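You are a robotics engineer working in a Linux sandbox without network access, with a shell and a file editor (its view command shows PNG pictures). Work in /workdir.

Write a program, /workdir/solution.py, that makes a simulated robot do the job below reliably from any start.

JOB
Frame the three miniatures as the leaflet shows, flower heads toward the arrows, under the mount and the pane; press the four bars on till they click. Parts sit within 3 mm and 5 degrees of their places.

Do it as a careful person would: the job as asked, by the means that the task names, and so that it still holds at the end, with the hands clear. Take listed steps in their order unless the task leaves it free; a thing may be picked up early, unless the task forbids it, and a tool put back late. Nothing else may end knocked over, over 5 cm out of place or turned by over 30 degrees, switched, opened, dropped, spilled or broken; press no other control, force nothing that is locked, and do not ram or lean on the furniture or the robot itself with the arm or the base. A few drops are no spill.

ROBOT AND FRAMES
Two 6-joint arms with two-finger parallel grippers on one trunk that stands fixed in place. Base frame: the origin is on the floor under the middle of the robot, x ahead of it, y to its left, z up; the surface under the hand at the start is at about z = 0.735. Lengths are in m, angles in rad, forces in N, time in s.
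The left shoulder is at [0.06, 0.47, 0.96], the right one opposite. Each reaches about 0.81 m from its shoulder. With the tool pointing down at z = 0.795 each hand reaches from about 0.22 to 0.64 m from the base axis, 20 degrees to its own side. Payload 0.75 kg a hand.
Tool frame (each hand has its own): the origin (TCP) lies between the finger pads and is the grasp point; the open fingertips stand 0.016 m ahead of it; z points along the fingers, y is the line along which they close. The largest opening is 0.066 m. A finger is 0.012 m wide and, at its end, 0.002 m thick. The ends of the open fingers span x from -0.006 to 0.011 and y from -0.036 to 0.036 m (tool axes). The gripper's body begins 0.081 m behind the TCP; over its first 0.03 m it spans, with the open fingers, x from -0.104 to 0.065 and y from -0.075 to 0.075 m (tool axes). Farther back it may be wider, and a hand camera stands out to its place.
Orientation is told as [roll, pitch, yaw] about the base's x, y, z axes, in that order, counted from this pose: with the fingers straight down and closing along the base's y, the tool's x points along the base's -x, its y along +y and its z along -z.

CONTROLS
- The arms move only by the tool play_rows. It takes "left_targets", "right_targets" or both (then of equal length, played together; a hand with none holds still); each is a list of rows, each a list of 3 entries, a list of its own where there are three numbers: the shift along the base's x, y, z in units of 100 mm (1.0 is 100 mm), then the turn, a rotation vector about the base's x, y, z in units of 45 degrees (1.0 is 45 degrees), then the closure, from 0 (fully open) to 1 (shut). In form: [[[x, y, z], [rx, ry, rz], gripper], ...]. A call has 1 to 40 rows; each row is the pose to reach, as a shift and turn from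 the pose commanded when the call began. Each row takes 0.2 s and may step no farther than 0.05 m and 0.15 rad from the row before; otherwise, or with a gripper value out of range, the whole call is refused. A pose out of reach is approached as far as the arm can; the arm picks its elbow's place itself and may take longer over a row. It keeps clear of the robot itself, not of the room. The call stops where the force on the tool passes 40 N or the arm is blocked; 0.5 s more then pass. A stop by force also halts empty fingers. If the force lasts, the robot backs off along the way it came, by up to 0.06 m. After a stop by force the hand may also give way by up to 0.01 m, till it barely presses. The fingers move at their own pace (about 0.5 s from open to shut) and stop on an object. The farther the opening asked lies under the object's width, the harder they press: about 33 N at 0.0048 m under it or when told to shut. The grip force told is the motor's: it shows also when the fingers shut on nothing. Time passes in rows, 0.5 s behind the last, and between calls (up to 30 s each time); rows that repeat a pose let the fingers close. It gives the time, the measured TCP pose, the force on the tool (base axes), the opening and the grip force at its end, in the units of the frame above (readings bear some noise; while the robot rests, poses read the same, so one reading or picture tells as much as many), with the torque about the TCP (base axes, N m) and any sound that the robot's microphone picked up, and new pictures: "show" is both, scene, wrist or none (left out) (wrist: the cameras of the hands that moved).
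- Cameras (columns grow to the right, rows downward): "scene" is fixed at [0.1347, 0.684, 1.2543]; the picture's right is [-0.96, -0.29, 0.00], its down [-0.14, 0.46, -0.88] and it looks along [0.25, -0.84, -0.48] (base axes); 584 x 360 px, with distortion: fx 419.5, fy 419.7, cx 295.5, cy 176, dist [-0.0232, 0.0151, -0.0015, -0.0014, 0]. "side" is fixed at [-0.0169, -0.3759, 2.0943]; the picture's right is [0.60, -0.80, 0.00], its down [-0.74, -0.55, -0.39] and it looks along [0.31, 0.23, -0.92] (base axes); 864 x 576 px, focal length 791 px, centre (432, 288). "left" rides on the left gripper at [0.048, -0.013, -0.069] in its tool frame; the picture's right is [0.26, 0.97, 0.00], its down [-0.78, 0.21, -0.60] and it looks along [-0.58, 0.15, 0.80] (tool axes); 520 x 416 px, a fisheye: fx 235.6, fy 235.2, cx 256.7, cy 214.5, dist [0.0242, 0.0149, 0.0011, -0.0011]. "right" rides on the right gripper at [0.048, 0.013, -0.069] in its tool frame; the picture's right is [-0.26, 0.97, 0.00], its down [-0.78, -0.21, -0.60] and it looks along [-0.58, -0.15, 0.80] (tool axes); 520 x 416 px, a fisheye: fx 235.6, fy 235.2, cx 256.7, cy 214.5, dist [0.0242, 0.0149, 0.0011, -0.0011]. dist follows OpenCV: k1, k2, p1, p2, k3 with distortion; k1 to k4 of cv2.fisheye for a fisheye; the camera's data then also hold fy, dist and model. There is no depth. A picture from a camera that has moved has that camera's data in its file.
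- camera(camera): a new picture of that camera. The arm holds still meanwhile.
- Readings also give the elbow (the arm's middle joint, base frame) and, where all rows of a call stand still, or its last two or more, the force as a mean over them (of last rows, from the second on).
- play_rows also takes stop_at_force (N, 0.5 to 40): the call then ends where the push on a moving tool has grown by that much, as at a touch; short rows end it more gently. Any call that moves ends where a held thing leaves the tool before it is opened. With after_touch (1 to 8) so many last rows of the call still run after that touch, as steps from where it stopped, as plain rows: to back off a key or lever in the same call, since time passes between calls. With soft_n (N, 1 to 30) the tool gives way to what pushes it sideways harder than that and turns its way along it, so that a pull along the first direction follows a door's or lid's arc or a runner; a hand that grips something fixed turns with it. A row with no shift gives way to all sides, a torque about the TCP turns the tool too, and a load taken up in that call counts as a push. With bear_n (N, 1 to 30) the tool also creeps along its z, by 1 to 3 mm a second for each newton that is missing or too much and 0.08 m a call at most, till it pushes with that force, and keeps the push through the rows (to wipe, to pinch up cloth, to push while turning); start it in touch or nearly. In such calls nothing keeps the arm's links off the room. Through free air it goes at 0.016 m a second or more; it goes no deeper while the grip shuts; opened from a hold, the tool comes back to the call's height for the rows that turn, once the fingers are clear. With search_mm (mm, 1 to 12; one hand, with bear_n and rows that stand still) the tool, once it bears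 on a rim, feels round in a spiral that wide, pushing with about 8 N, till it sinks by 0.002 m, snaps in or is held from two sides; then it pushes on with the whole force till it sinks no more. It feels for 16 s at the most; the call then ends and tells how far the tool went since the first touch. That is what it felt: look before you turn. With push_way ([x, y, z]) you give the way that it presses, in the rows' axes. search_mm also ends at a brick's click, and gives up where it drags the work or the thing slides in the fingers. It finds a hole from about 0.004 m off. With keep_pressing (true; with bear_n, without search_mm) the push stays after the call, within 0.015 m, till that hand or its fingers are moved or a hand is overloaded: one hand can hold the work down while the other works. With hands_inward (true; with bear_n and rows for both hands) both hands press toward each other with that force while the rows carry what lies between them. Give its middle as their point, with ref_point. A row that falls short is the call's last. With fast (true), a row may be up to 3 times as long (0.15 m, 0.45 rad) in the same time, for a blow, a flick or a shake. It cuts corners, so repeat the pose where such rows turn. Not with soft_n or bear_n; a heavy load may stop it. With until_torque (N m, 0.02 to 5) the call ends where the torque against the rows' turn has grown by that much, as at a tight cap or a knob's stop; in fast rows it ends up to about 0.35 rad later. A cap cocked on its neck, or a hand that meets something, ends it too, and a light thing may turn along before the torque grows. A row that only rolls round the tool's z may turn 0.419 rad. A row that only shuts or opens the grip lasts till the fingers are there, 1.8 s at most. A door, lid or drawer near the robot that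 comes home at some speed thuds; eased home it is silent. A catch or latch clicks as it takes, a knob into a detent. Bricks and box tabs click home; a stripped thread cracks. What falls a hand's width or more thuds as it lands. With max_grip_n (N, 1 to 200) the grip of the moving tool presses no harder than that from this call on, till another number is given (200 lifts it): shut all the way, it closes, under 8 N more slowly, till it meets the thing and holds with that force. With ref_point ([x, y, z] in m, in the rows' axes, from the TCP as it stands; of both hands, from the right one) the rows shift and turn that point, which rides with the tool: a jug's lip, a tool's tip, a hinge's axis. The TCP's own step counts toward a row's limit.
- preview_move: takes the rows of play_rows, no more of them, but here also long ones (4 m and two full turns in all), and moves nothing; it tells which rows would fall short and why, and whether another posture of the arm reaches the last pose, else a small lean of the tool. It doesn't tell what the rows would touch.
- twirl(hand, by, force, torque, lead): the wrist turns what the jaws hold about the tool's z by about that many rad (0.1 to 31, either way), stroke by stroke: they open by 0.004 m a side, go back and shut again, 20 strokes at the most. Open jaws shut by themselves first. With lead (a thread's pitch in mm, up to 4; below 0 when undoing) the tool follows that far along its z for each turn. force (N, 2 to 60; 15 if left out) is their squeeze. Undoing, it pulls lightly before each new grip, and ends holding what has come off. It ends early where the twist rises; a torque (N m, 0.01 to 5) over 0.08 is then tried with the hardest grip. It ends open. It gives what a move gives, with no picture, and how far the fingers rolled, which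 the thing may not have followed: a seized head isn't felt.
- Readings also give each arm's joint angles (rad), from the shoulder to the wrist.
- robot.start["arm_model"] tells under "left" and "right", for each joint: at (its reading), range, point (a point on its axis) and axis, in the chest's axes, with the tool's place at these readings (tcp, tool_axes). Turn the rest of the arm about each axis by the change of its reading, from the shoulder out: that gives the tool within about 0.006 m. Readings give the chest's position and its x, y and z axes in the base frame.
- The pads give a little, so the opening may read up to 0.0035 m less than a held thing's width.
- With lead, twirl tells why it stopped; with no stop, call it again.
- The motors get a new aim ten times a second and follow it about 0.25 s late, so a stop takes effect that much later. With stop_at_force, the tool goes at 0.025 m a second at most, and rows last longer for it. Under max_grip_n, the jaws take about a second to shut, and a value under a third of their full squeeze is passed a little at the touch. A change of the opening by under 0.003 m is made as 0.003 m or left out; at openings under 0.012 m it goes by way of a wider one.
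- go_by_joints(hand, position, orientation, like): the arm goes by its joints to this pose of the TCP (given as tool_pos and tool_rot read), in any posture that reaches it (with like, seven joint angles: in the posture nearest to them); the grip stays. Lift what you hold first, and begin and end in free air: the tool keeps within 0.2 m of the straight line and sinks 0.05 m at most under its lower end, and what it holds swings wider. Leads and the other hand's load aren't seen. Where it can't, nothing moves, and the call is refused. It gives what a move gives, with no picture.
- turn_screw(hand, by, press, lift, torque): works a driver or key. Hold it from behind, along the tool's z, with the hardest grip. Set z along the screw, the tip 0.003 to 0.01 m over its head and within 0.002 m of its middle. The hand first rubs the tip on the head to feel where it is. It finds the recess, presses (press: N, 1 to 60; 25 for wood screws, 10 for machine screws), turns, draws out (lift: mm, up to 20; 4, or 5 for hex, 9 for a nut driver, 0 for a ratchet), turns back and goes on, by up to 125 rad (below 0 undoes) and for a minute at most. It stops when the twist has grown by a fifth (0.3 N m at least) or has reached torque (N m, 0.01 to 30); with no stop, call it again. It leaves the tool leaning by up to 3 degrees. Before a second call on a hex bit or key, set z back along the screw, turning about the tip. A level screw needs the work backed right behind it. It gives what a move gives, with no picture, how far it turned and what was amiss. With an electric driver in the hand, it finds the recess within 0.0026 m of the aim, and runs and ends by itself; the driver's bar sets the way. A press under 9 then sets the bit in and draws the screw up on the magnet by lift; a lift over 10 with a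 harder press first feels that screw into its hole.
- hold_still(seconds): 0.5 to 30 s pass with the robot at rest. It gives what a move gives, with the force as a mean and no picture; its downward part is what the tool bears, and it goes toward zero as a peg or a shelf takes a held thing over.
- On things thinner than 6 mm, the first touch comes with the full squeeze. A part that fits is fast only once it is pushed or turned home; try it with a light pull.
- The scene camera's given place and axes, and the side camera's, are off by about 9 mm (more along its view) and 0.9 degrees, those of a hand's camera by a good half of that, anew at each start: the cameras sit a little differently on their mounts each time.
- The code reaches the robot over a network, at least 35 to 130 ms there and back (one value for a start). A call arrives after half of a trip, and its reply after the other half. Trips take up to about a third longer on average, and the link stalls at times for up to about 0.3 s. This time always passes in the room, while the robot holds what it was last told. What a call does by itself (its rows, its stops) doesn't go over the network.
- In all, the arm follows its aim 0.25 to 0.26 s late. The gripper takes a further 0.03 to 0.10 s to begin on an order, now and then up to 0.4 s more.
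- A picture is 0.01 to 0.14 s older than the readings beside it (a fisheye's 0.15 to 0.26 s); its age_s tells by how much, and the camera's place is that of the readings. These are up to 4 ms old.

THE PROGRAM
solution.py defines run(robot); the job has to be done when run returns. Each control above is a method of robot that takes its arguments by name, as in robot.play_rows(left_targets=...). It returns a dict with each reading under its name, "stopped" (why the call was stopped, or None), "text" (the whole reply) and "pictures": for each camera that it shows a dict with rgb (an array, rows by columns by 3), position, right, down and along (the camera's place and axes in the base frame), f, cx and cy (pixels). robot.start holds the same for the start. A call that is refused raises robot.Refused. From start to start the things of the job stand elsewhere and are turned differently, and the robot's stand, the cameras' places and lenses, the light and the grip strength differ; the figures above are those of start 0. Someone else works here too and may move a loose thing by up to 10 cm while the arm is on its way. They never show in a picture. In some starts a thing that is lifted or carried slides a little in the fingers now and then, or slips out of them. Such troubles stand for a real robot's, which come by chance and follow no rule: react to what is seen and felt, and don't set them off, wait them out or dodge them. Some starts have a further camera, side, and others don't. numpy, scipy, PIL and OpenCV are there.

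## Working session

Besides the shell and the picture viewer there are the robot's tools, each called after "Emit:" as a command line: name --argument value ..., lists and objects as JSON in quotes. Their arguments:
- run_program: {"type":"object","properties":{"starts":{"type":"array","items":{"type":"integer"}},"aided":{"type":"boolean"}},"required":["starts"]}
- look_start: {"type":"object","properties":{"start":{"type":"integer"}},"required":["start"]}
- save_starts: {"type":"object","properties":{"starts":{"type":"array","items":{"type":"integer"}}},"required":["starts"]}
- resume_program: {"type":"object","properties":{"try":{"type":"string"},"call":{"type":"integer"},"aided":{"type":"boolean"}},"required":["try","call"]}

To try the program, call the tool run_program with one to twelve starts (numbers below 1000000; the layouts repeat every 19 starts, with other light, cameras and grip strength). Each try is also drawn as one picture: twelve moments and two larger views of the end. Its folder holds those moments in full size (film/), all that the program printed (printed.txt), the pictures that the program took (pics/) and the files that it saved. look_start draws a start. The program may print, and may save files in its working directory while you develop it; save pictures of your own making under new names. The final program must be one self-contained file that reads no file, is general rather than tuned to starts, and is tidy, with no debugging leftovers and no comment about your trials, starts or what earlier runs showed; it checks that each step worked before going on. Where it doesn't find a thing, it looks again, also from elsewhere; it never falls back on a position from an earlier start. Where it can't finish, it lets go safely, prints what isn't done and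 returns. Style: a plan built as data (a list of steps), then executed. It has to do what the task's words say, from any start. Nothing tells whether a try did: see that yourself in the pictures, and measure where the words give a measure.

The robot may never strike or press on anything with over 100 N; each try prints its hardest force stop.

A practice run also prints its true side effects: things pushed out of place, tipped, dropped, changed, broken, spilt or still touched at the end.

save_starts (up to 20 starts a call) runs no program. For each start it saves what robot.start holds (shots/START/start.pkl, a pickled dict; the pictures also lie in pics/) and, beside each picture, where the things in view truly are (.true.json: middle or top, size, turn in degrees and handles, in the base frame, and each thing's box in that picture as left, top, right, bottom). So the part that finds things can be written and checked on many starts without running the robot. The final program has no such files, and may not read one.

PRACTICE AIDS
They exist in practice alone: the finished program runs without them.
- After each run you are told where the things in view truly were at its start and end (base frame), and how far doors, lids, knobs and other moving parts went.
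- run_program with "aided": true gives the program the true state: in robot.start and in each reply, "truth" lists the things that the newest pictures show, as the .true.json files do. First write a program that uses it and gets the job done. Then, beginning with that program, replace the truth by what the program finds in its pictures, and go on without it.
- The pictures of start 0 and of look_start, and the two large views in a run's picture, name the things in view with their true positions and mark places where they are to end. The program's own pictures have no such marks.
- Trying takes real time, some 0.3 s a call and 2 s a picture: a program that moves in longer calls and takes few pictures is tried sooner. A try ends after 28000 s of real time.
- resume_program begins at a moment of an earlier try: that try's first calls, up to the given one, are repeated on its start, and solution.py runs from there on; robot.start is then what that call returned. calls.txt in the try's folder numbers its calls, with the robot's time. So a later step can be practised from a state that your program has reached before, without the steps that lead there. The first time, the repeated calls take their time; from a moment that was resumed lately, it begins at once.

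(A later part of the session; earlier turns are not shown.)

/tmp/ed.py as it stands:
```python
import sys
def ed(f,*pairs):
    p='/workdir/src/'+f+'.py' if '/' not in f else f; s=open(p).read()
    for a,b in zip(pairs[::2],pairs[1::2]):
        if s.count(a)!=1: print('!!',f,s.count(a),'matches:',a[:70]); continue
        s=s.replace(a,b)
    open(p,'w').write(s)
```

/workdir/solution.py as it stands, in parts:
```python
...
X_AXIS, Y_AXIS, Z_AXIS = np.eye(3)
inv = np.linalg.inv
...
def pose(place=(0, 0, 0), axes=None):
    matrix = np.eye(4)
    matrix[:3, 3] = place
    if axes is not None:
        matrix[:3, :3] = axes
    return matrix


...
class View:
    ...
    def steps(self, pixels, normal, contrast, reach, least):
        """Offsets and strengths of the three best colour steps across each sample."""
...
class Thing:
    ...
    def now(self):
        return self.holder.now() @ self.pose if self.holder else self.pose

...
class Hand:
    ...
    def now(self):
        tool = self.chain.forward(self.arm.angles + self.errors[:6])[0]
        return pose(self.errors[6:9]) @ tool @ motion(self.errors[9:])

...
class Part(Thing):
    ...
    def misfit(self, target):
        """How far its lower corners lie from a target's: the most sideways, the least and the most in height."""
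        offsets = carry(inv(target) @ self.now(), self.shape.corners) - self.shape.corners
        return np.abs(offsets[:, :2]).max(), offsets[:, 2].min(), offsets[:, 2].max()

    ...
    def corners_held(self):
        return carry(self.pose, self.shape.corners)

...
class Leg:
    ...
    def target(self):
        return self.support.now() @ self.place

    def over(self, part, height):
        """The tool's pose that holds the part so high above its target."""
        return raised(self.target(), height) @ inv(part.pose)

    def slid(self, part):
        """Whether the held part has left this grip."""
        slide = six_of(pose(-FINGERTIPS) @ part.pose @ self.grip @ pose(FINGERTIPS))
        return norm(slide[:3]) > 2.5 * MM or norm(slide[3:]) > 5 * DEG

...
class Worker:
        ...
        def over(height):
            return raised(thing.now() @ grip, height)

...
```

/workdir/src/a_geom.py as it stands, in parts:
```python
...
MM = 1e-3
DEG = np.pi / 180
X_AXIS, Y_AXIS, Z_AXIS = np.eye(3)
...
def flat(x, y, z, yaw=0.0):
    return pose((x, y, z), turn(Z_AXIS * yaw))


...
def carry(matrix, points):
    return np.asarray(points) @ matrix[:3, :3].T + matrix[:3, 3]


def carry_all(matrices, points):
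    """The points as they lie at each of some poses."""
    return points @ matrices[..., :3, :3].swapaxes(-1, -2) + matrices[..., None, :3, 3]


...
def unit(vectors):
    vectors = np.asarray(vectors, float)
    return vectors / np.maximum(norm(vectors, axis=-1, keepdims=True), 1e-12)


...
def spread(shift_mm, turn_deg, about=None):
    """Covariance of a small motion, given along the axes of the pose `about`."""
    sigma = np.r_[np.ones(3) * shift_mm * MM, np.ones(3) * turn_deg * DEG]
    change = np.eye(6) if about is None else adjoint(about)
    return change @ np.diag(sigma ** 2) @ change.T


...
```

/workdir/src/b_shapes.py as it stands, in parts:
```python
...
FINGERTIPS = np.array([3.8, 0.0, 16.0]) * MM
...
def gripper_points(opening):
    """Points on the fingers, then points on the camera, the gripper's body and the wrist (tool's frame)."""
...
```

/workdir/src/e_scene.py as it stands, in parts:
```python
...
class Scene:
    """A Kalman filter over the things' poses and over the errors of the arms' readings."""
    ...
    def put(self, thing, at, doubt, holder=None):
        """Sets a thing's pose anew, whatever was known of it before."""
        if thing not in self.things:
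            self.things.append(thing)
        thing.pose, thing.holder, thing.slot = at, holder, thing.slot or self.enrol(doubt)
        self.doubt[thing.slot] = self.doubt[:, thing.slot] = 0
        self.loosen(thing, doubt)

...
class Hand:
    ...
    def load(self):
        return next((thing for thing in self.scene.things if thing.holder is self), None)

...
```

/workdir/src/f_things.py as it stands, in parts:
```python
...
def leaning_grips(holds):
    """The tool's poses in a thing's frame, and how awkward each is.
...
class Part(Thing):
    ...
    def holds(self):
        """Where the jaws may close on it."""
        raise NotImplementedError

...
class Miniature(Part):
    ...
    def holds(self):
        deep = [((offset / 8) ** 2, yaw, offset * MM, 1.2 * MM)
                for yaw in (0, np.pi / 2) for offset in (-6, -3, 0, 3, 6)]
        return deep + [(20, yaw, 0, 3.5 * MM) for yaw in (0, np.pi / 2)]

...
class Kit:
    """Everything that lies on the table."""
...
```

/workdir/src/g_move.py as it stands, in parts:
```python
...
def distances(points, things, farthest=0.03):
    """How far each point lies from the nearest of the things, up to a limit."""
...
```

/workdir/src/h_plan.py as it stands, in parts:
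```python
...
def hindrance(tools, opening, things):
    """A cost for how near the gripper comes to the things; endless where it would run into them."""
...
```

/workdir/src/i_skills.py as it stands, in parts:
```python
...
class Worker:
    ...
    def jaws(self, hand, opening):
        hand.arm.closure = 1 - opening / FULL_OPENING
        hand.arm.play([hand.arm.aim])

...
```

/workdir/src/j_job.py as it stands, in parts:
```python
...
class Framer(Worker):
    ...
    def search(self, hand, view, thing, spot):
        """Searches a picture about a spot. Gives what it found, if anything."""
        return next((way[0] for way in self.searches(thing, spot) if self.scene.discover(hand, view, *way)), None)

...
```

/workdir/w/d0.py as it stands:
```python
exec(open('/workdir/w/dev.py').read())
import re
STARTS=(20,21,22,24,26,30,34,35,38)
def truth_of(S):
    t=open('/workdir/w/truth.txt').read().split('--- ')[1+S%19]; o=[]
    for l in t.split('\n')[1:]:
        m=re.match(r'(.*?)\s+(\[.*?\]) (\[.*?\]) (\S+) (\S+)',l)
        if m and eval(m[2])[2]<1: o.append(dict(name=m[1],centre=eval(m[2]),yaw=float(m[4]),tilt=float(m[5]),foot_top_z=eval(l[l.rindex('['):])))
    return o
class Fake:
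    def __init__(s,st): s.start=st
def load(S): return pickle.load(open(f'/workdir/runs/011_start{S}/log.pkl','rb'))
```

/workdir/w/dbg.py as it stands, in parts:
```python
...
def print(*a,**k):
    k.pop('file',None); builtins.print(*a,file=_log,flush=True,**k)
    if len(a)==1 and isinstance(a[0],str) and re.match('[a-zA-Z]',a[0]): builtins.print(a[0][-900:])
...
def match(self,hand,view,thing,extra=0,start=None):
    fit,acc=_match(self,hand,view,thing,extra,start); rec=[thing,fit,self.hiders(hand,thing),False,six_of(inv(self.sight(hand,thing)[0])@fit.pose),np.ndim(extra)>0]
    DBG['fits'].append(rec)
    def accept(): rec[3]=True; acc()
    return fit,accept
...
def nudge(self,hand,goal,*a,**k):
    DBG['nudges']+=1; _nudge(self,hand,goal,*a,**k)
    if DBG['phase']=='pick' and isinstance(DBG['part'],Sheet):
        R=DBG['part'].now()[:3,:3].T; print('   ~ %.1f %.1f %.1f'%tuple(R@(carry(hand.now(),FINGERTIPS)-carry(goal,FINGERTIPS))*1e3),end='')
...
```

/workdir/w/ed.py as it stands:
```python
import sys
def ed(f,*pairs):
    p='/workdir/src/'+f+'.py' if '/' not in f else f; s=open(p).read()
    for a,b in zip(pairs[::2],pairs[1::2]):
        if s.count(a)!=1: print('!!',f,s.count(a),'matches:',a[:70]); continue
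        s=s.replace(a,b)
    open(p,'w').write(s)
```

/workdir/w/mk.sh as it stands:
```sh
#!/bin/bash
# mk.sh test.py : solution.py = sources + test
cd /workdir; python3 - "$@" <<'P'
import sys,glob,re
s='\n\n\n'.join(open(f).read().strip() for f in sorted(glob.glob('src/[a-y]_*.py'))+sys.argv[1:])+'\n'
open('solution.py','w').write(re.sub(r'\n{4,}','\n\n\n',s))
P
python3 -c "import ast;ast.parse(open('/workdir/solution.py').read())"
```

View /workdir/w/a.png

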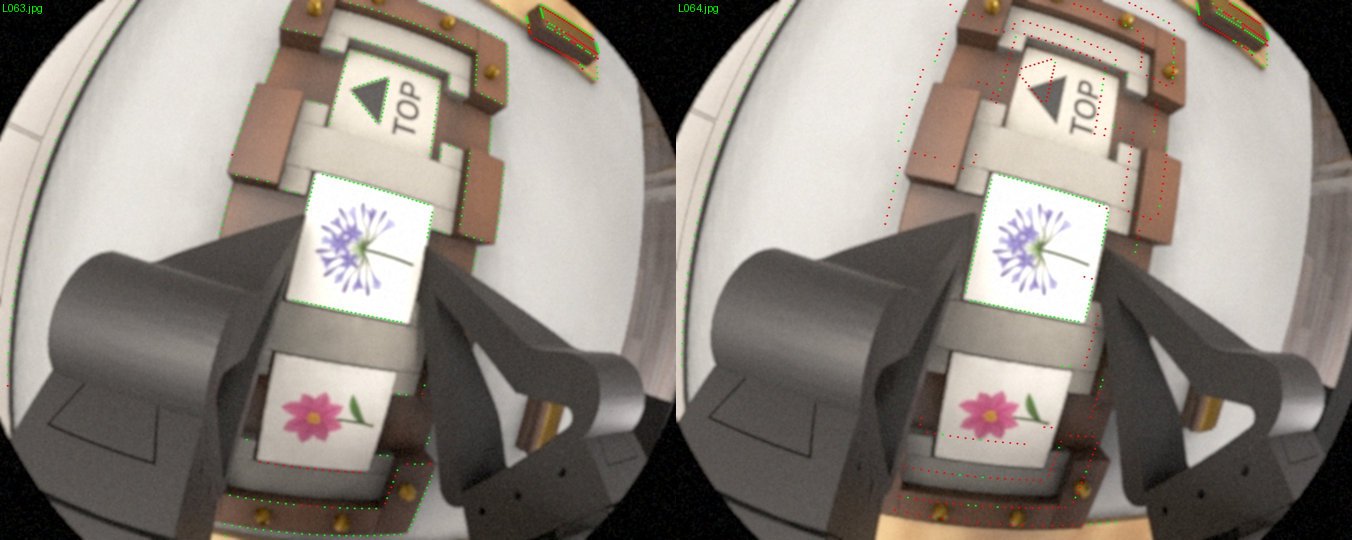

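```bash
cd /workdir/w; export OMP_NUM_THREADS=1 OPENBLAS_NUM_THREADS=1; cat > c1.py <<'E'
from dev import *
K=Kit(); sc=Scene(); sc.put(K.frame,np.eye(4),spread(1,1)); m=K.miniatures[1]
grips,cost=leaning_grips(m.holds()); seat=flat(0,0,.0138)
print('lean, offset: clearance at 44/50/54 (+2mm up) / true at 50, cost')
for g,c in zip(grips,cost):
    lean=np.arcsin(g[2,0])/DEG; tip=carry(g,FINGERTIPS)
    if abs(g[1,1])>.9 and g[1,1]>0 and lean>14 and tip[2]<.0035+.005*np.sin(lean*DEG)-1e-4:
        t=seat@g
        print('%.0f %.0f'%(lean,tip[0]*1e3),g[:3,3]*1e3,[round(1e3*distances(carry(t,gripper_points(o*MM)[0])+2*MM*Z_AXIS,[K.frame]).min(),1) for o in(44,50,54)],round(1e3*distances(carry(t,gripper_points(50*MM)[0]),[K.frame]).min(),1),'%.1f'%c,hindrance(t[None],.054,[K.frame]))
E
python3 c1.py
cd ..; python3 - <<'E'
import glob,re
for f in sorted(glob.glob('runs/03[67]*/log.txt')+glob.glob('runs/02[56]*/log.txt')):
    L=open(f).read().split('\n'); cur=None
    for i,l in enumerate(L):
        if l.startswith('== lay'): cur=l
        if '->lower True' in l and 'on frame' in cur and 'mini' in cur:
            m=re.search(r' w (\S+)$',L[i+1]); g=re.search(r'grip \[(.*?)\] lean (\S+)',cur)
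            if m and (int(g[2])>=25 or float(m[1])<48.5): print(f[-11:-8],g[1].split(),g[2],m[1],end=' | ')
E
```

```text
lean, offset: clearance at 44/50/54 (+2mm up) / true at 50, cost
15 -6 [ 1.81  0.   16.97] [np.float64(2.3), np.float64(2.3), np.float64(2.3)] 1.2 1.1 [0.72]
20 -6 [ 3.04  0.   16.65] [np.float64(2.6), np.float64(2.6), np.float64(2.6)] 1.2 1.6 [0.37]
25 -6 [ 4.21  0.   16.21] [np.float64(3.2), np.float64(3.2), np.float64(3.2)] 1.2 2.1 [0.]
30 -6 [ 5.29  0.   15.66] [np.float64(3.1), np.float64(3.1), np.float64(3.1)] 1.1 2.8 [0.]
35 -6 [ 6.29  0.   14.99] [np.float64(2.1), np.float64(2.1), np.float64(2.1)] 1.1 3.6 [0.92]
15 -3 [ 4.81  0.   16.97] [np.float64(3.2), np.float64(3.2), np.float64(3.2)] 1.2 0.7 [0.]
20 -3 [ 6.04  0.   16.65] [np.float64(3.2), np.float64(3.2), np.float64(3.2)] 1.2 1.1 [0.]
25 -3 [ 7.21  0.   16.21] [np.float64(3.1), np.float64(2.8), np.float64(2.8)] 1.2 1.7 [0.22]
30 -3 [ 8.29  0.   15.66] [np.float64(2.5), np.float64(2.1), np.float64(2.1)] 0.9 2.4 [0.95]
35 -3 [ 9.29  0.   14.99] [np.float64(1.7), np.float64(1.6), np.float64(1.6)] -0.3 3.2 [2.]
15 0 [ 7.81  0.   16.97] [np.float64(3.0), np.float64(2.6), np.float64(2.6)] 1.1 0.6 [0.36]
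20 0 [ 9.04  0.   16.65] [np.float64(2.3), np.float64(1.8), np.float64(1.8)] 0.2 1.0 [1.55]
25 0 [10.21  0.   16.21] [np.float64(1.8), np.float64(1.0), np.float64(1.0)] -0.4 1.6 [3.48]
30 0 [11.29  0.   15.66] [np.float64(1.5), np.float64(0.2), np.float64(0.2)] -1.0 2.2 [11.72]
35 0 [12.29  0.   14.99] [np.float64(1.5), np.float64(-0.7), np.float64(-0.7)] -1.4 3.1 [51.39]
15 3 [10.81  0.   16.97] [np.float64(2.9), np.float64(-0.1), np.float64(-0.2)] -0.1 0.7 [23.07]
20 3 [12.04  0.   16.65] [np.float64(2.3), np.float64(-0.1), np.float64(-0.7)] -0.2 1.1 [50.31]
25 3 [13.21  0.   16.21] [np.float64(1.8), np.float64(-0.1), np.float64(-1.2)] -1.0 1.7 [75.6]
30 3 [14.29  0.   15.66] [np.float64(1.5), np.float64(-0.1), np.float64(-1.5)] -1.5 2.4 [94.7]
35 3 [15.29  0.   14.99] [np.float64(1.5), np.float64(-0.7), np.float64(-1.8)] -1.5 3.2 [109.08]
15 6 [13.81  0.   16.97] [np.float64(0.5), np.float64(-0.1), np.float64(-0.8)] -0.1 1.1 [54.28]
20 6 [15.04  0.   16.65] [np.float64(0.4), np.float64(-0.1), np.float64(-0.8)] -0.2 1.6 [54.28]
25 6 [16.21  0.   16.21] [np.float64(0.3), np.float64(-0.1), np.float64(-1.3)] -1.0 2.1 [80.5]
30 6 [17.29  0.   15.66] [np.float64(0.3), np.float64(-0.1), np.float64(-1.9)] -1.5 2.8 [113.42]
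35 6 [18.29  0.   14.99] [np.float64(0.4), np.float64(-0.7), np.float64(-2.1)] -1.5 3.6 [inf]
222 ['-5.', '0.', '15.9'] 30 50.6 | 223 ['-7.2', '-0.', '15.6'] 25 49.6 | 224 ['-6.9', '0.', '16.6'] 25 50.7 | 225 ['-7.6', '0.2', '19.1'] 25 50.7 | 225 ['6.2', '-0.1', '19.3'] 25 50.7 | 226 ['6.', '0.', '15.4'] 30 49.8 | 227 ['-5.', '0.', '15.5'] 30 49.9 | 228 ['6.5', '-0.', '16.4'] 25 49.9 | 229 ['-4.3', '-0.', '15.2'] 30 49.9 | 230 ['-9.5', '0.', '14.1'] 35 45.0 | 230 ['6.2', '0.1', '15.7'] 30 50.8 | 231 ['5.9', '-0.1', '15.3'] 30 49.8 | 232 ['-6.6', '0.1', '15.6'] 25 49.7 | 232 ['-6.', '0.1', '15.2'] 35 50.6 | 
```

```bash
cd /workdir; export OMP_NUM_THREADS=1 OPENBLAS_NUM_THREADS=1; python3 - <<'E'
import glob,re,collections
D=collections.defaultdict(list)
for f in sorted(glob.glob('runs/03[67]*/log.txt')+glob.glob('runs/02[56]*/log.txt')+glob.glob('runs/017*/log.txt')):
    L=open(f).read().split('\n'); cur=None
    for i,l in enumerate(L):
        if l.startswith('== lay'): cur=l
        if '->lower True' in l:
            m=re.search(r' w (\S+)$',L[i+1])
            if m: D[re.search('miniature|mount|pane|long|short',cur)[0]].append(float(m[1]))
for k,v in D.items(): print(k,len(v),sorted(v)[:6],sorted(v)[len(v)//2],max(v))
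E
cd w; python3 p1.py > p1a.txt 2>&1 &
sleep 3; cd /workdir/w; python3 - <<'E'
from ed import ed
ed('h_plan','''    """A cost for how near the gripper comes to the things; endless where it would run into them."""
    fingers, body = (carry_all(tools, points) for points in gripper_points(opening))
    by_fingers, by_body = distances(fingers + 2 * MM * Z_AXIS, things).min(-1), distances(body, things).min(-1)
''','''    """A cost for how near the gripper comes to the things; endless where it would run into them.

    The fingertips, whose height is watched closely, may come a little nearer to what is beneath them.
    """
    fingers, body = gripper_points(opening)
    grace = np.outer(np.interp(FINGERTIPS[2] - fingers[:, 2], (3 * MM, 9 * MM), (2 * MM, 0.5 * MM)), Z_AXIS)
    by_fingers = distances(carry_all(tools, fingers) + grace, things).min(-1)
    by_body = distances(carry_all(tools, body), things).min(-1)
''')
E
python3 p1.py > p1b.txt 2>&1; wait; python3 c1.py | cut -c1-6,90- | head -16; python3 - <<'E'
import re
for a,b in zip(open('p1a.txt'),open('p1b.txt')):
    A,B=re.findall(r'\w+\[.*?\]',a),re.findall(r'\w+\[.*?\]',b)
    print(a.split(':')[0],[(x,y) for x,y in zip(A,B) if x!=y])
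E
```

```text
long 25 [28.0, 28.0, 28.0, 28.0, 28.1, 28.1] 28.1 28.2
mount 14 [65.9, 65.9, 65.9, 65.9, 65.9, 66.0] 66.0 66.1
short 30 [28.0, 28.0, 28.0, 28.0, 28.1, 28.1] 28.2 28.9
miniature 52 [45.0, 49.6, 49.6, 49.6, 49.7, 49.7] 49.8 50.8
pane 13 [65.9, 65.9, 65.9, 65.9, 65.9, 66.0] 66.0 66.1
lean, 
15 -6 72]
20 -6 37]
25 -6 ]
30 -6 71]
35 -6 12]
15 -3 ]
20 -3 ]
25 -3 48]
30 -3 43]
35 -3 0.93]
15 0 [7]
20 0 []
25 0 [.67]
30 0 [.77]
35 0 [88.16]
0 [('pa[l6/30 R10]', 'pa[l6/35 R10]')]
1 [('pimi[l0/10]', 'pimi[l0/5]'), ('yemi[l5/30]', 'yemi[l6/30]')]
2 [('pumi[l9/35]', 'pumi[l11/0(305,80,-89) r1/20]'), ('yemi[r7/30]', 'yemi[r8/30]'), ('mo[l5/30]', 'mo[l5/25]'), ('pa[l4/30 R5]', 'pa[l5/30 R5]')]
3 [('pimi[r4/30]', 'pimi[r5/25]'), ('pumi[l12/5(402,57,-131) r2/25]', 'pumi[l12/20(380,-39,-90) r1/15]'), ('pa[l16/15(399,97,-86) r4/25 R20]', 'pa[l16/15(399,97,-86) r4/20 R20]')]
4 [('pimi[l4/25]', 'pimi[l4/20]'), ('pumi[l8/30]', 'pumi[l10/30]')]
5 [('pumi[l5/30]', 'pumi[l5/25]')]
6 [('pimi[l15/10(400,20,-135) r5/30]', 'pimi[l15/10(400,20,-135) r5/25]'), ('yemi[l11/15(400,-19,-135) r0/10]', 'yemi[l11/15(400,0,-135) r1/15]'), ('mo[l13/35]', 'mo[l42/35]')]
7 [('pumi[l1/10]', 'pumi[l1/15]'), ('yemi[l3/25]', 'yemi[l3/20]'), ('mo[l1/15]', 'mo[l1/10]')]
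8 [('yemi[l1/10]', 'yemi[l1/15]')]
9 []
10 [('pimi[l11/15(280,180,0) l0/0]', 'pimi[l11/15(500,400,0) l0/0]'), ('pumi[l10/10(280,180,0) l0/0]', 'pumi[l10/10(500,400,0) l0/0]'), ('yemi[l11/15(260,60,-135) l0/10]', 'yemi[l11/15(500,400,0) l0/5]'), ('fish[r8/20roll10 R0]', 'fish[r9/20roll10 R0]')]
11 [('pimi[r6/30]', 'pimi[r7/25]'), ('pumi[l11/15(380,-19,-135) r0/10]', 'pumi[l11/15(380,-19,-135) r0/5]'), ('pa[l20/20(424,114,-89) r5/30 R15]', 'pa[l20/20(424,114,-89) r6/30 R15]')]
12 []
13 [('pumi[l5/30]', 'pumi[l5/25]'), ('yemi[l10/0(300,20,-90) r0/10]', 'yemi[l11/0(300,20,-90) r1/10]')]
14 [('yemi[l3/25]', 'yemi[l4/25]')]
15 [('pumi[l0/10]', 'pumi[l1/10]'), ('yemi[l2/25]', 'yemi[l3/20]')]
16 [('pumi[l9/35]', 'pumi[l12/35]'), ('mo[l5/30]', 'mo[l6/25]'), ('pa[l7/30 L30]', 'pa[l8/30 L30]')]
17 [('yemi[r7/30]', 'yemi[r8/30]')]
18 [('pimi[l1/10]', 'pimi[l1/15]'), ('pumi[l3/25]', 'pumi[l3/20]'), ('yemi[l7/30]', 'yemi[l8/30]'), ('mo[l2/15]', 'mo[l2/10]')]
```

```bash
cd /workdir/w; python3 - <<'E'
from ed import ed
ed('h_plan','''(-2, 0, 0.8, 2, 3), (120, 14, 4, 1, 0))''','''(-3, 0, 0.8, 2, 3), (170, 14, 4, 1, 0))''','''(by_fingers < -2 * MM)''','''(by_fingers < -3 * MM)''')
ed('i_skills','''        """Opens the jaws, rises and looks how the part lies."""
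        hand = leg.hand
        self.jaws(hand, min(part.opening, part.width + 8 * MM))
''','''        """Opens the jaws, but not so far that they wedge, rises and looks how the part lies."""
        hand, opening = leg.hand, min(part.opening, part.width + 8 * MM)
        self.jaws(hand, opening)
        if hand.arm.opening < opening - 2 * MM:
            self.jaws(hand, max(hand.arm.opening - MM, part.width + 2 * MM))
''')
E
cd ..; cat > w/sh.py <<'E'
import sys,re
run,key=sys.argv[1:3]; on=False; fit=''
for l in open(f'/workdir/runs/{run}/log.txt'):
    if l.startswith('=='):
        on=bool(re.search(key,l))
        if on: print(re.sub(' +',' ',l.strip())[:130])
    elif on and l.startswith(' L'): fit=l.split()[0]+' '+' '.join(x for x in l.split()[4:] if re.match('[fs]short',x))[:34]
    elif on and 'part [' in l:
        v=[[float(x) for x in g.split()] for g in re.findall(r'\[(.*?)\]',l)]
        if len(v)==5: print('  %-40s h %.1f %.1f/%.0f %.0f p'%(fit,v[0][0],v[0][2],v[1][0],v[1][1]),*v[2],'/',*['%.0f'%x for x in v[3]])
    elif on and ('->' in l or l[0].islower()): print(l.rstrip()[:100])
E
python3 w/sh.py 037_start230 'lay second short' | head -90
```

```text
== lay second short bar right grip [-12.2 0.3 18.4] lean 16 roll 1 on frame from [ 326.8 -298.9 768.7] to [409.4 -6.7 760.7]
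  L203 sshort=:57/0.92x0.71                h 0.0 -0.0/0 0 p -0.2 -1.6 52.1 / -0 0 -0
  L204 sshort=:55/0.89x0.59                h 0.0 -0.0/0 0 p -0.7 -0.5 24.9 / -0 0 -0
  L205 sshort=:55/0.89x0.59                h 0.0 -0.0/0 0 p 0.2 0.3 15.6 / 0 0 -0
  L206 sshort=:55/0.89x0.59                h 0.0 -0.0/0 0 p -0.1 0.4 14.7 / 0 0 0
  L207 sshort=:55/0.89x0.59                h 0.0 -0.0/0 0 p 0.6 0.3 13.1 / 0 -0 0
  L208 sshort=:55/0.89x0.59                h 0.0 -0.0/0 0 p 0.6 0.4 12.7 / 0 -0 0
  L209 sshort=:55/0.89x0.59                h 0.0 -0.0/0 0 p 0.7 0.4 12.6 / 0 -0 0
   ->lower False
  L210 sshort=:55/0.89x0.59                h 0.0 -0.0/0 0 p 0.1 -0.9 27.5 / 0 -0 -0
  L211 sshort=:55/0.89x0.59                h 0.0 -0.0/0 0 p -0.5 -0.4 15.1 / -0 0 0
  L212 sshort=:55/0.89x0.59                h 0.0 -0.0/0 0 p 0.1 0.2 14.8 / 0 0 -0
  L213 sshort=:55/0.89x0.59                h 0.0 -0.0/0 0 p -0.5 0.3 14.2 / 0 0 0
   ->lower False
  L214 sshort:62/1.00                      h 0.6 -0.1/0 -0 p -0.4 1.2 31.2 / 0 -0 0
  L215 sshort=:55/0.89x0.59                h 0.6 -0.1/0 -0 p -0.8 -0.4 15.6 / -0 -0 -0
  L216 sshort=:55/0.89x0.59                h 0.6 -0.1/0 -0 p 0.6 -0.2 12.5 / -0 -1 -0
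  L217 sshort=:54/0.89x0.59                h 0.6 -0.1/0 -0 p 0.8 0.6 11.0 / 0 -1 0
  L218 sshort=:54/0.89x0.59                h 0.6 -0.1/0 -0 p 0.8 0.7 10.9 / 0 -1 0
  L219 sshort=:54/0.89x0.59                h 0.6 -0.1/0 -0 p 0.8 0.7 10.8 / 0 -1 0
   ->lower False
  L220 sshort=:53/0.88x0.59                h 0.6 -0.1/0 -0 p 0.5 0.1 26.4 / 0 -0 0
  L221 sshort=:53/0.88x0.59                h 0.6 -0.1/0 -0 p 0.9 0.0 15.6 / 0 -0 -0
  L222 sshort=:53/0.88x0.59                h 0.6 -0.1/0 -0 p 0.5 -0.8 11.9 / 0 -0 -0
  L223 sshort=:54/0.89x0.59                h 0.6 -0.1/0 -0 p 1.0 0.2 11.0 / 0 -0 -0
  L224 sshortW:62/1.00(0.9mm,5.5d)         h 1.7 -0.8/0 -6 p 2.1 0.5 10.0 / 0 -6 -0
   ->lower False
lay the second short bar in: the second short bar slid in the jaws
== lay second short bar right grip [-10.7 -0. 19.6] lean 10 roll 0 on frame from [411.5 -6.5 770.4] to [409.5 -7.1 760.4]
  L225 sshort:60/1.00                      h -0.0 0.5/-0 0 p -0.5 -1.5 52.5 / -0 0 0
  L226 sshort=:60/1.00                     h -0.0 0.5/-0 0 p -0.2 -0.9 25.8 / -0 0 0
  L227 sshort=:53/0.88x0.59                h -0.0 0.5/-0 0 p -0.6 -0.3 15.1 / -0 0 0
  L228 sshort=:53/0.88x0.59                h -0.0 0.5/-0 0 p 0.2 -0.1 12.9 / -0 -0 -0
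  L229 sshort=:54/0.89x0.59                h -0.0 0.5/-0 0 p 0.0 0.0 10.6 / 0 -0 -0
  L230 sshort=:54/0.89x0.59                h -0.0 0.5/-0 0 p 0.3 0.6 9.9 / 0 -1 -0
  L231 sshort=:54/0.89x0.59                h -0.0 0.5/-0 0 p 0.2 0.5 9.6 / 0 -0 -0
  L232 sshortW:57/0.93x0.76(0.8mm,4.2d)    h 0.9 0.6/0 -4 p 0.6 0.5 10.3 / 0 -5 -0
  L233 sshort=:52/0.88x0.59                h 0.9 0.6/0 -4 p 0.2 0.5 10.5 / 0 -0 0
   ->lower False
  L234 sshortW:58/1.00(0.7mm,3.7d)         h 1.6 0.5/-0 -8 p 1.5 -2.1 25.2 / 0 -4 -0
lay the second short bar in: the second short bar slid in the jaws
== lay second short bar right grip [-9. -0. 19.4] lean 2 roll 0 on frame from [411.2 -8.7 785.6] to [409.7 -6.7 760.3]
  L235 sshort=:58/1.00                     h -0.0 0.0/-0 0 p 0.1 -1.0 51.4 / -0 -0 -0
  L236 sshort=:59/1.00                     h -0.0 0.0/-0 0 p 0.2 -0.8 27.1 / -0 0 -0
  L237 sshort=:51/0.88x0.59                h -0.0 0.0/-0 0 p -0.4 -0.2 14.0 / 0 0 0
  L238 sshort=:52/0.90x0.65                h -0.0 0.0/-0 0 p 0.6 0.1 12.9 / 0 -0 -0
  L239 sshort=:51/0.88x0.59                h -0.0 0.0/-0 0 p 0.6 0.1 12.7 / 0 -0 -0
  L240 sshort=:52/0.88x0.59                h -0.0 0.0/-0 0 p 0.6 0.0 12.4 / 0 -0 -0
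   ->lower False
  L241 sshort=:59/1.00                     h -0.0 0.0/-0 0 p -0.2 -0.4 27.7 / -0 0 -0
  L242 sshort=:53/0.88x0.59                h -0.0 0.0/-0 0 p 0.1 -0.3 14.9 / 0 -0 -0
  L243 sshort=:52/0.88x0.59                h -0.0 0.0/-0 0 p 0.6 0.4 12.8 / 0 -0 -0
  L244 sshort=:52/0.88x0.59                h -0.0 0.0/-0 0 p 0.8 0.6 12.1 / 1 -0 -0
  L245 sshort=:52/0.88x0.59                h -0.0 0.0/-0 0 p 0.8 0.6 12.0 / 1 -0 -0
  L246 sshortW:54/0.95(0.6mm,2.5d)         h 0.4 0.1/0 -2 p 1.1 0.7 11.9 / 1 -3 0
  L247 sshort=:51/0.90x0.65                h 0.4 0.1/0 -2 p 0.6 0.5 12.6 / 0 -1 0
   ->lower False
  L248 sshort=:56/1.00                     h 0.4 0.1/0 -2 p 0.7 -1.8 25.9 / -0 -0 0
  L249 sshort=:50/0.88x0.59                h 0.4 0.1/0 -2 p 0.3 -0.9 14.6 / -0 0 0
  L250 sshort=:49/0.86x0.59                h 0.4 0.1/0 -2 p -0.6 -0.7 11.8 / 0 0 0
  L251 sshort=:50/0.88x0.59                h 0.4 0.1/0 -2 p -0.7 -1.2 7.9 / 0 0 -0
  L252 sshort=:53/0.93                     h 0.4 0.1/0 -2 p 0.1 -0.2 4.3 / 0 0 -0
  L253 sshort=:55/1.00                     h 0.4 0.1/0 -2 p -0.0 0.0 1.0 / 1 0 -0
   ->lower True
```

```bash
cd /workdir/w; export OMP_NUM_THREADS=1 OPENBLAS_NUM_THREADS=1; cat > s4.py <<'E'
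from dev import *
import re
rows=[]
for f in sorted(glob.glob('../runs/037*/log.txt')+glob.glob('../runs/02[56]*/log.txt')):
    cur=None; seq=[]
    for l in open(f):
        if l.startswith('=='):
            m=re.match(r'== lay (\w+ short bar) (\w+).* on frame',l); cur=m and m[1]; seq=[]
        elif cur and l.startswith(' L'): n=int(l.split()[0][1:]); nud=int(l.split()[3][1:]); xw=re.search(r'short\S*x(0\.\d+)',l)
        elif cur and 'part [' in l and 'held' in l:
            v=[[float(x) for x in g.split()] for g in re.findall(r'\[(.*?)\]',l)]; seq.append((n,v[2],v[3]))
        elif cur and '->lower' in l:
            above=[k for k,s in enumerate(seq) if s[1][2]>13.4]
            if above and above[-1]+1<len(seq):
                a,b=seq[above[-1]],seq[above[-1]+1]; passed=min(s[1][2] for s in seq[above[-1]:])<8.5
                d=pickle.load(open(f[:-7]+'L%03d.pkl'%a[0],'rb')); bar=d['things'][cur][0]; s=np.sign(bar[:3,0]@d['tool'][:3,0])
                sh=np.array([.06,.47 if d['side']=='left' else -.47,0]); out=unit((bar[:3,3]-sh)*(1,1,0))@d['tool'][:3,0]
                rows.append((f[-11:-8],d['side'][0],passed,s*a[1][0],s*b[1][0],a[1][2],b[1][2],a[2][2],out,np.arcsin(d['tool'][2,0])/DEG))
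            seq=[]
pickle.dump(rows,open('s4.pkl','wb'))
for ok in(True,False):
    R=[r for r in rows if r[2]==ok]; a=np.array([r[3:] for r in R]); print(ok,len(R),'above mean %.2f sd %.2f; at rim mean %.2f sd %.2f'%(a[:,0].mean(),a[:,0].std(),a[:,1].mean(),a[:,1].std()),'drift %.2f'%(a[:,1]-a[:,0]).mean())
    print(sorted(a[:,1].round(1).tolist()))
last=None
for r in rows:
    if r[0]!=last: print('\n',r[0],end=': '); last=r[0]
    print('%s%s(%.1f>%.1f o%.1f)'%(r[1],'+' if r[2] else '-',r[3],r[4],r[8]),end=' ')
E
python3 s4.py
```

```text
True 63 above mean -0.19 sd 0.47; at rim mean -0.29 sd 0.56 drift -0.10
[-1.9, -1.5, -1.3, -1.1, -1.1, -1.0, -0.9, -0.9, -0.8, -0.8, -0.8, -0.7, -0.7, -0.7, -0.7, -0.7, -0.7, -0.6, -0.6, -0.6, -0.5, -0.5, -0.5, -0.5, -0.4, -0.4, -0.3, -0.3, -0.3, -0.3, -0.3, -0.3, -0.3, -0.3, -0.3, -0.2, -0.2, -0.1, -0.1, -0.1, -0.1, 0.0, -0.0, -0.0, -0.0, 0.0, 0.1, 0.1, 0.1, 0.1, 0.1, 0.1, 0.2, 0.2, 0.3, 0.3, 0.4, 0.5, 0.5, 0.5, 0.9, 0.9, 1.0]
False 74 above mean 0.07 sd 0.56; at rim mean 0.09 sd 0.88 drift 0.02
[-1.6, -1.3, -1.2, -1.1, -1.0, -1.0, -0.9, -0.9, -0.9, -0.9, -0.9, -0.8, -0.7, -0.7, -0.6, -0.6, -0.6, -0.5, -0.5, -0.5, -0.5, -0.4, -0.4, -0.4, -0.3, -0.2, -0.2, -0.2, -0.2, -0.1, -0.1, -0.1, -0.1, 0.1, 0.1, 0.1, 0.1, 0.1, 0.2, 0.2, 0.2, 0.3, 0.3, 0.3, 0.3, 0.3, 0.4, 0.4, 0.4, 0.4, 0.5, 0.5, 0.5, 0.5, 0.5, 0.6, 0.6, 0.6, 0.6, 0.6, 0.6, 0.6, 0.7, 0.7, 0.8, 0.8, 0.8, 0.9, 0.9, 0.9, 0.9, 1.0, 3.6, 3.9]

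 104: r+(-0.2>0.3 o0.4) l+(-0.4>-0.1 o0.7) 
 109: l-(-0.3>-0.9 o-0.8) l-(-0.1>-0.4 o-0.8) l-(-0.0>0.5 o0.8) l+(0.9>0.5 o0.8) r+(-0.2>-0.2 o0.7) 
 110: l-(-0.2>-0.4 o-0.5) l-(-0.2>-0.3 o-0.5) l-(-0.4>0.3 o-0.5) l-(0.4>-0.5 o-0.5) l-(-1.0>-1.2 o-0.5) l-(-0.1>-0.7 o-0.5) l-(-0.4>-0.6 o-0.5) l-(-0.1>-0.5 o-0.5) l-(0.2>0.8 o-0.5) l-(-0.5>-1.0 o-0.5) l-(0.6>0.1 o-0.5) l+(0.2>-0.7 o0.5) r+(0.0>0.5 o0.8) 
 t80: r-(0.8>1.0 o0.8) r-(1.2>0.8 o0.8) r-(0.5>0.1 o0.8) r-(1.0>0.6 o0.8) r-(0.5>0.5 o0.8) r-(1.4>0.5 o0.8) r-(0.2>3.6 o0.8) r-(1.7>0.9 o0.8) r+(-0.9>-0.7 o0.8) l+(-0.0>0.5 o0.7) 
 t96: r-(-0.1>0.6 o-0.8) r-(0.2>-0.9 o-0.8) r-(0.5>-0.5 o-0.8) r-(-0.5>-0.5 o-0.8) r-(0.3>3.9 o-0.8) r-(0.5>-1.0 o-0.8) r-(0.4>-0.9 o-0.8) r-(0.2>-0.8 o-0.8) r+(-0.7>-1.9 o-0.8) r+(0.2>-0.6 o0.5) 
 t99: r-(1.6>0.9 o0.8) r+(-0.2>-1.1 o0.8) l+(-0.6>0.4 o0.7) 
 114: r+(0.6>0.1 o-0.9) r+(-0.6>-0.8 o0.7) 
 116: r+(0.4>0.2 o-0.9) r+(-0.1>-0.6 o0.6) 
 117: r-(-0.4>0.9 o0.9) r+(0.1>0.0 o0.9) r+(-0.2>-0.7 o0.7) 
 119: r+(-2.5>-0.3 o-0.7) r-(-0.3>0.3 o0.5) r-(0.1>-0.1 o0.5) r+(-0.4>-0.3 o0.5) 
 120: r+(-0.4>0.9 o0.7) l+(-0.2>-0.3 o0.7) 
 124: r-(0.3>0.6 o0.5) r-(0.1>0.4 o0.5) r+(-0.6>-0.8 o0.5) l+(0.3>0.3 o-0.7) 
 125: r-(-0.5>-0.1 o-0.7) r+(0.1>-0.3 o-0.7) l-(0.0>-0.2 o0.7) l+(-0.5>-0.3 o0.7) l+(0.3>-0.7 o0.7) l+(0.0>-0.7 o0.7) 
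 126: r-(-0.7>0.4 o0.9) r-(-0.4>-0.9 o0.9) r+(0.1>-0.3 o0.9) r+(-0.4>-0.0 o0.6) 
 127: r+(-0.9>-1.3 o0.8) l-(0.1>0.3 o0.7) l-(-0.1>0.3 o0.7) l-(-0.0>-0.4 o0.7) l+(-0.3>0.2 o0.6) 
 130: r-(1.5>0.5 o0.8) r+(0.3>-0.9 o0.8) l-(-0.5>-0.6 o0.7) l+(-0.2>0.1 o0.7) 
 131: r-(-0.2>-0.2 o0.7) r+(0.0>1.0 o0.7) r+(-0.0>-0.5 o0.5) 
 218: r-(0.1>-0.1 o-0.4) r-(-0.5>-1.3 o-0.4) r+(-0.1>-1.5 o-0.4) r-(-0.1>0.4 o-0.4) r-(-0.6>-0.9 o-0.4) r-(0.4>0.1 o-0.4) r-(-0.7>-1.6 o-0.4) r-(0.0>0.2 o-0.4) r+(-0.1>-0.5 o-0.4) l+(-0.9>-0.9 o0.8) 
 222: r+(0.1>-0.4 o0.8) l+(0.3>-0.3 o0.7) 
 223: l+(-0.1>-0.3 o0.8) r+(-0.2>-0.1 o0.7) 
 224: l+(-0.3>-0.5 o-0.5) r-(-0.1>0.1 o0.8) r-(-0.1>-0.2 o0.8) r-(0.1>-0.1 o0.8) r-(0.3>0.1 o0.8) r-(-0.3>-0.7 o0.8) r+(-0.4>-1.1 o0.8) 
 225: r+(0.0>0.9 o0.8) l+(-0.6>-0.1 o0.7) 
 226: r+(-0.4>-0.7 o0.7) r-(-0.4>0.2 o-0.6) r-(-0.3>-0.2 o-0.6) r-(0.2>-1.1 o-0.6) r+(0.0>0.1 o-0.6) 
 227: l-(-0.2>0.7 o0.7) l-(-0.4>0.8 o0.7) l-(0.5>0.4 o0.7) l-(0.2>0.3 o0.7) l+(-0.7>-0.0 o0.7) r+(-0.6>-0.3 o0.7) 
 228: r+(0.3>0.1 o-0.9) r+(-0.1>-0.5 o0.7) 
 229: r-(0.6>0.9 o-0.8) r+(0.5>-0.0 o-0.8) r-(0.6>-0.6 o0.5) r+(-0.5>-0.1 o0.5) 
 230: r+(-0.0>-0.2 o-0.8) r-(-0.1>0.6 o0.6) r-(-0.8>0.6 o0.6) r-(0.9>0.5 o0.6) r-(-0.6>0.2 o0.7) r-(-0.4>0.6 o0.7) r-(0.1>0.6 o0.7) r+(0.3>-0.6 o0.7) 
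 231: r+(-0.3>-0.8 o0.9) r+(-0.5>0.1 o0.6) r+(-0.2>0.0 o0.6) 
 232: r-(-0.8>0.7 o0.8) r+(-0.1>-1.0 o0.8) l+(-0.0>0.1 o0.7) l+(-0.5>-0.4 o0.7) 
```

```bash
cd /workdir/w; python3 - <<'E'
from ed import ed
ed('i_skills','''        """Lowers a part in short steps. Tells whether it is down, or at least too deep inside the rim to be lifted."""
        stalls = 0
        for _ in range(12):
            before = part.misfit(leg.target())[1]
            self.nudge(leg.hand, leg.over(part, max(before - 3 * MM, proud - MM)), part.corners_held(), free=False)
''','''        """Lowers a part in short steps. Tells whether it is down, or at least too deep inside the rim to be lifted.

        Where it lands on something that stands above the rim, it is shoved to and fro along its length to drop in.
        """
        stalls = shove = 0
        for _ in range(15):
            before, aim = part.misfit(leg.target())[1], replace(leg, place=leg.place @ pose(shove * X_AXIS))
            self.nudge(leg.hand, aim.over(part, max(before - 3 * MM, proud - MM)), part.corners_held(), free=False)
''','''            stalls += lowest > before - 0.7 * MM
            if leg.slid(part) or stalls >= (6 if inside else 2):
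''','''            stalled = lowest > before - 0.7 * MM
            stalls = stalls + stalled if stalled or not shove else 0
            shove = -1.4 * MM * np.sign((inv(leg.target()) @ part.now())[0, 3]) * (stalled and lowest > rim + 3 * MM)
            if leg.slid(part) or stalls >= (6 if inside else 4 if shove else 2):
''')
E
cd ..; w/mk.sh; awk 'length>120' solution.py; w/mk.sh w/dbg.py
```

```text
(no output)
```

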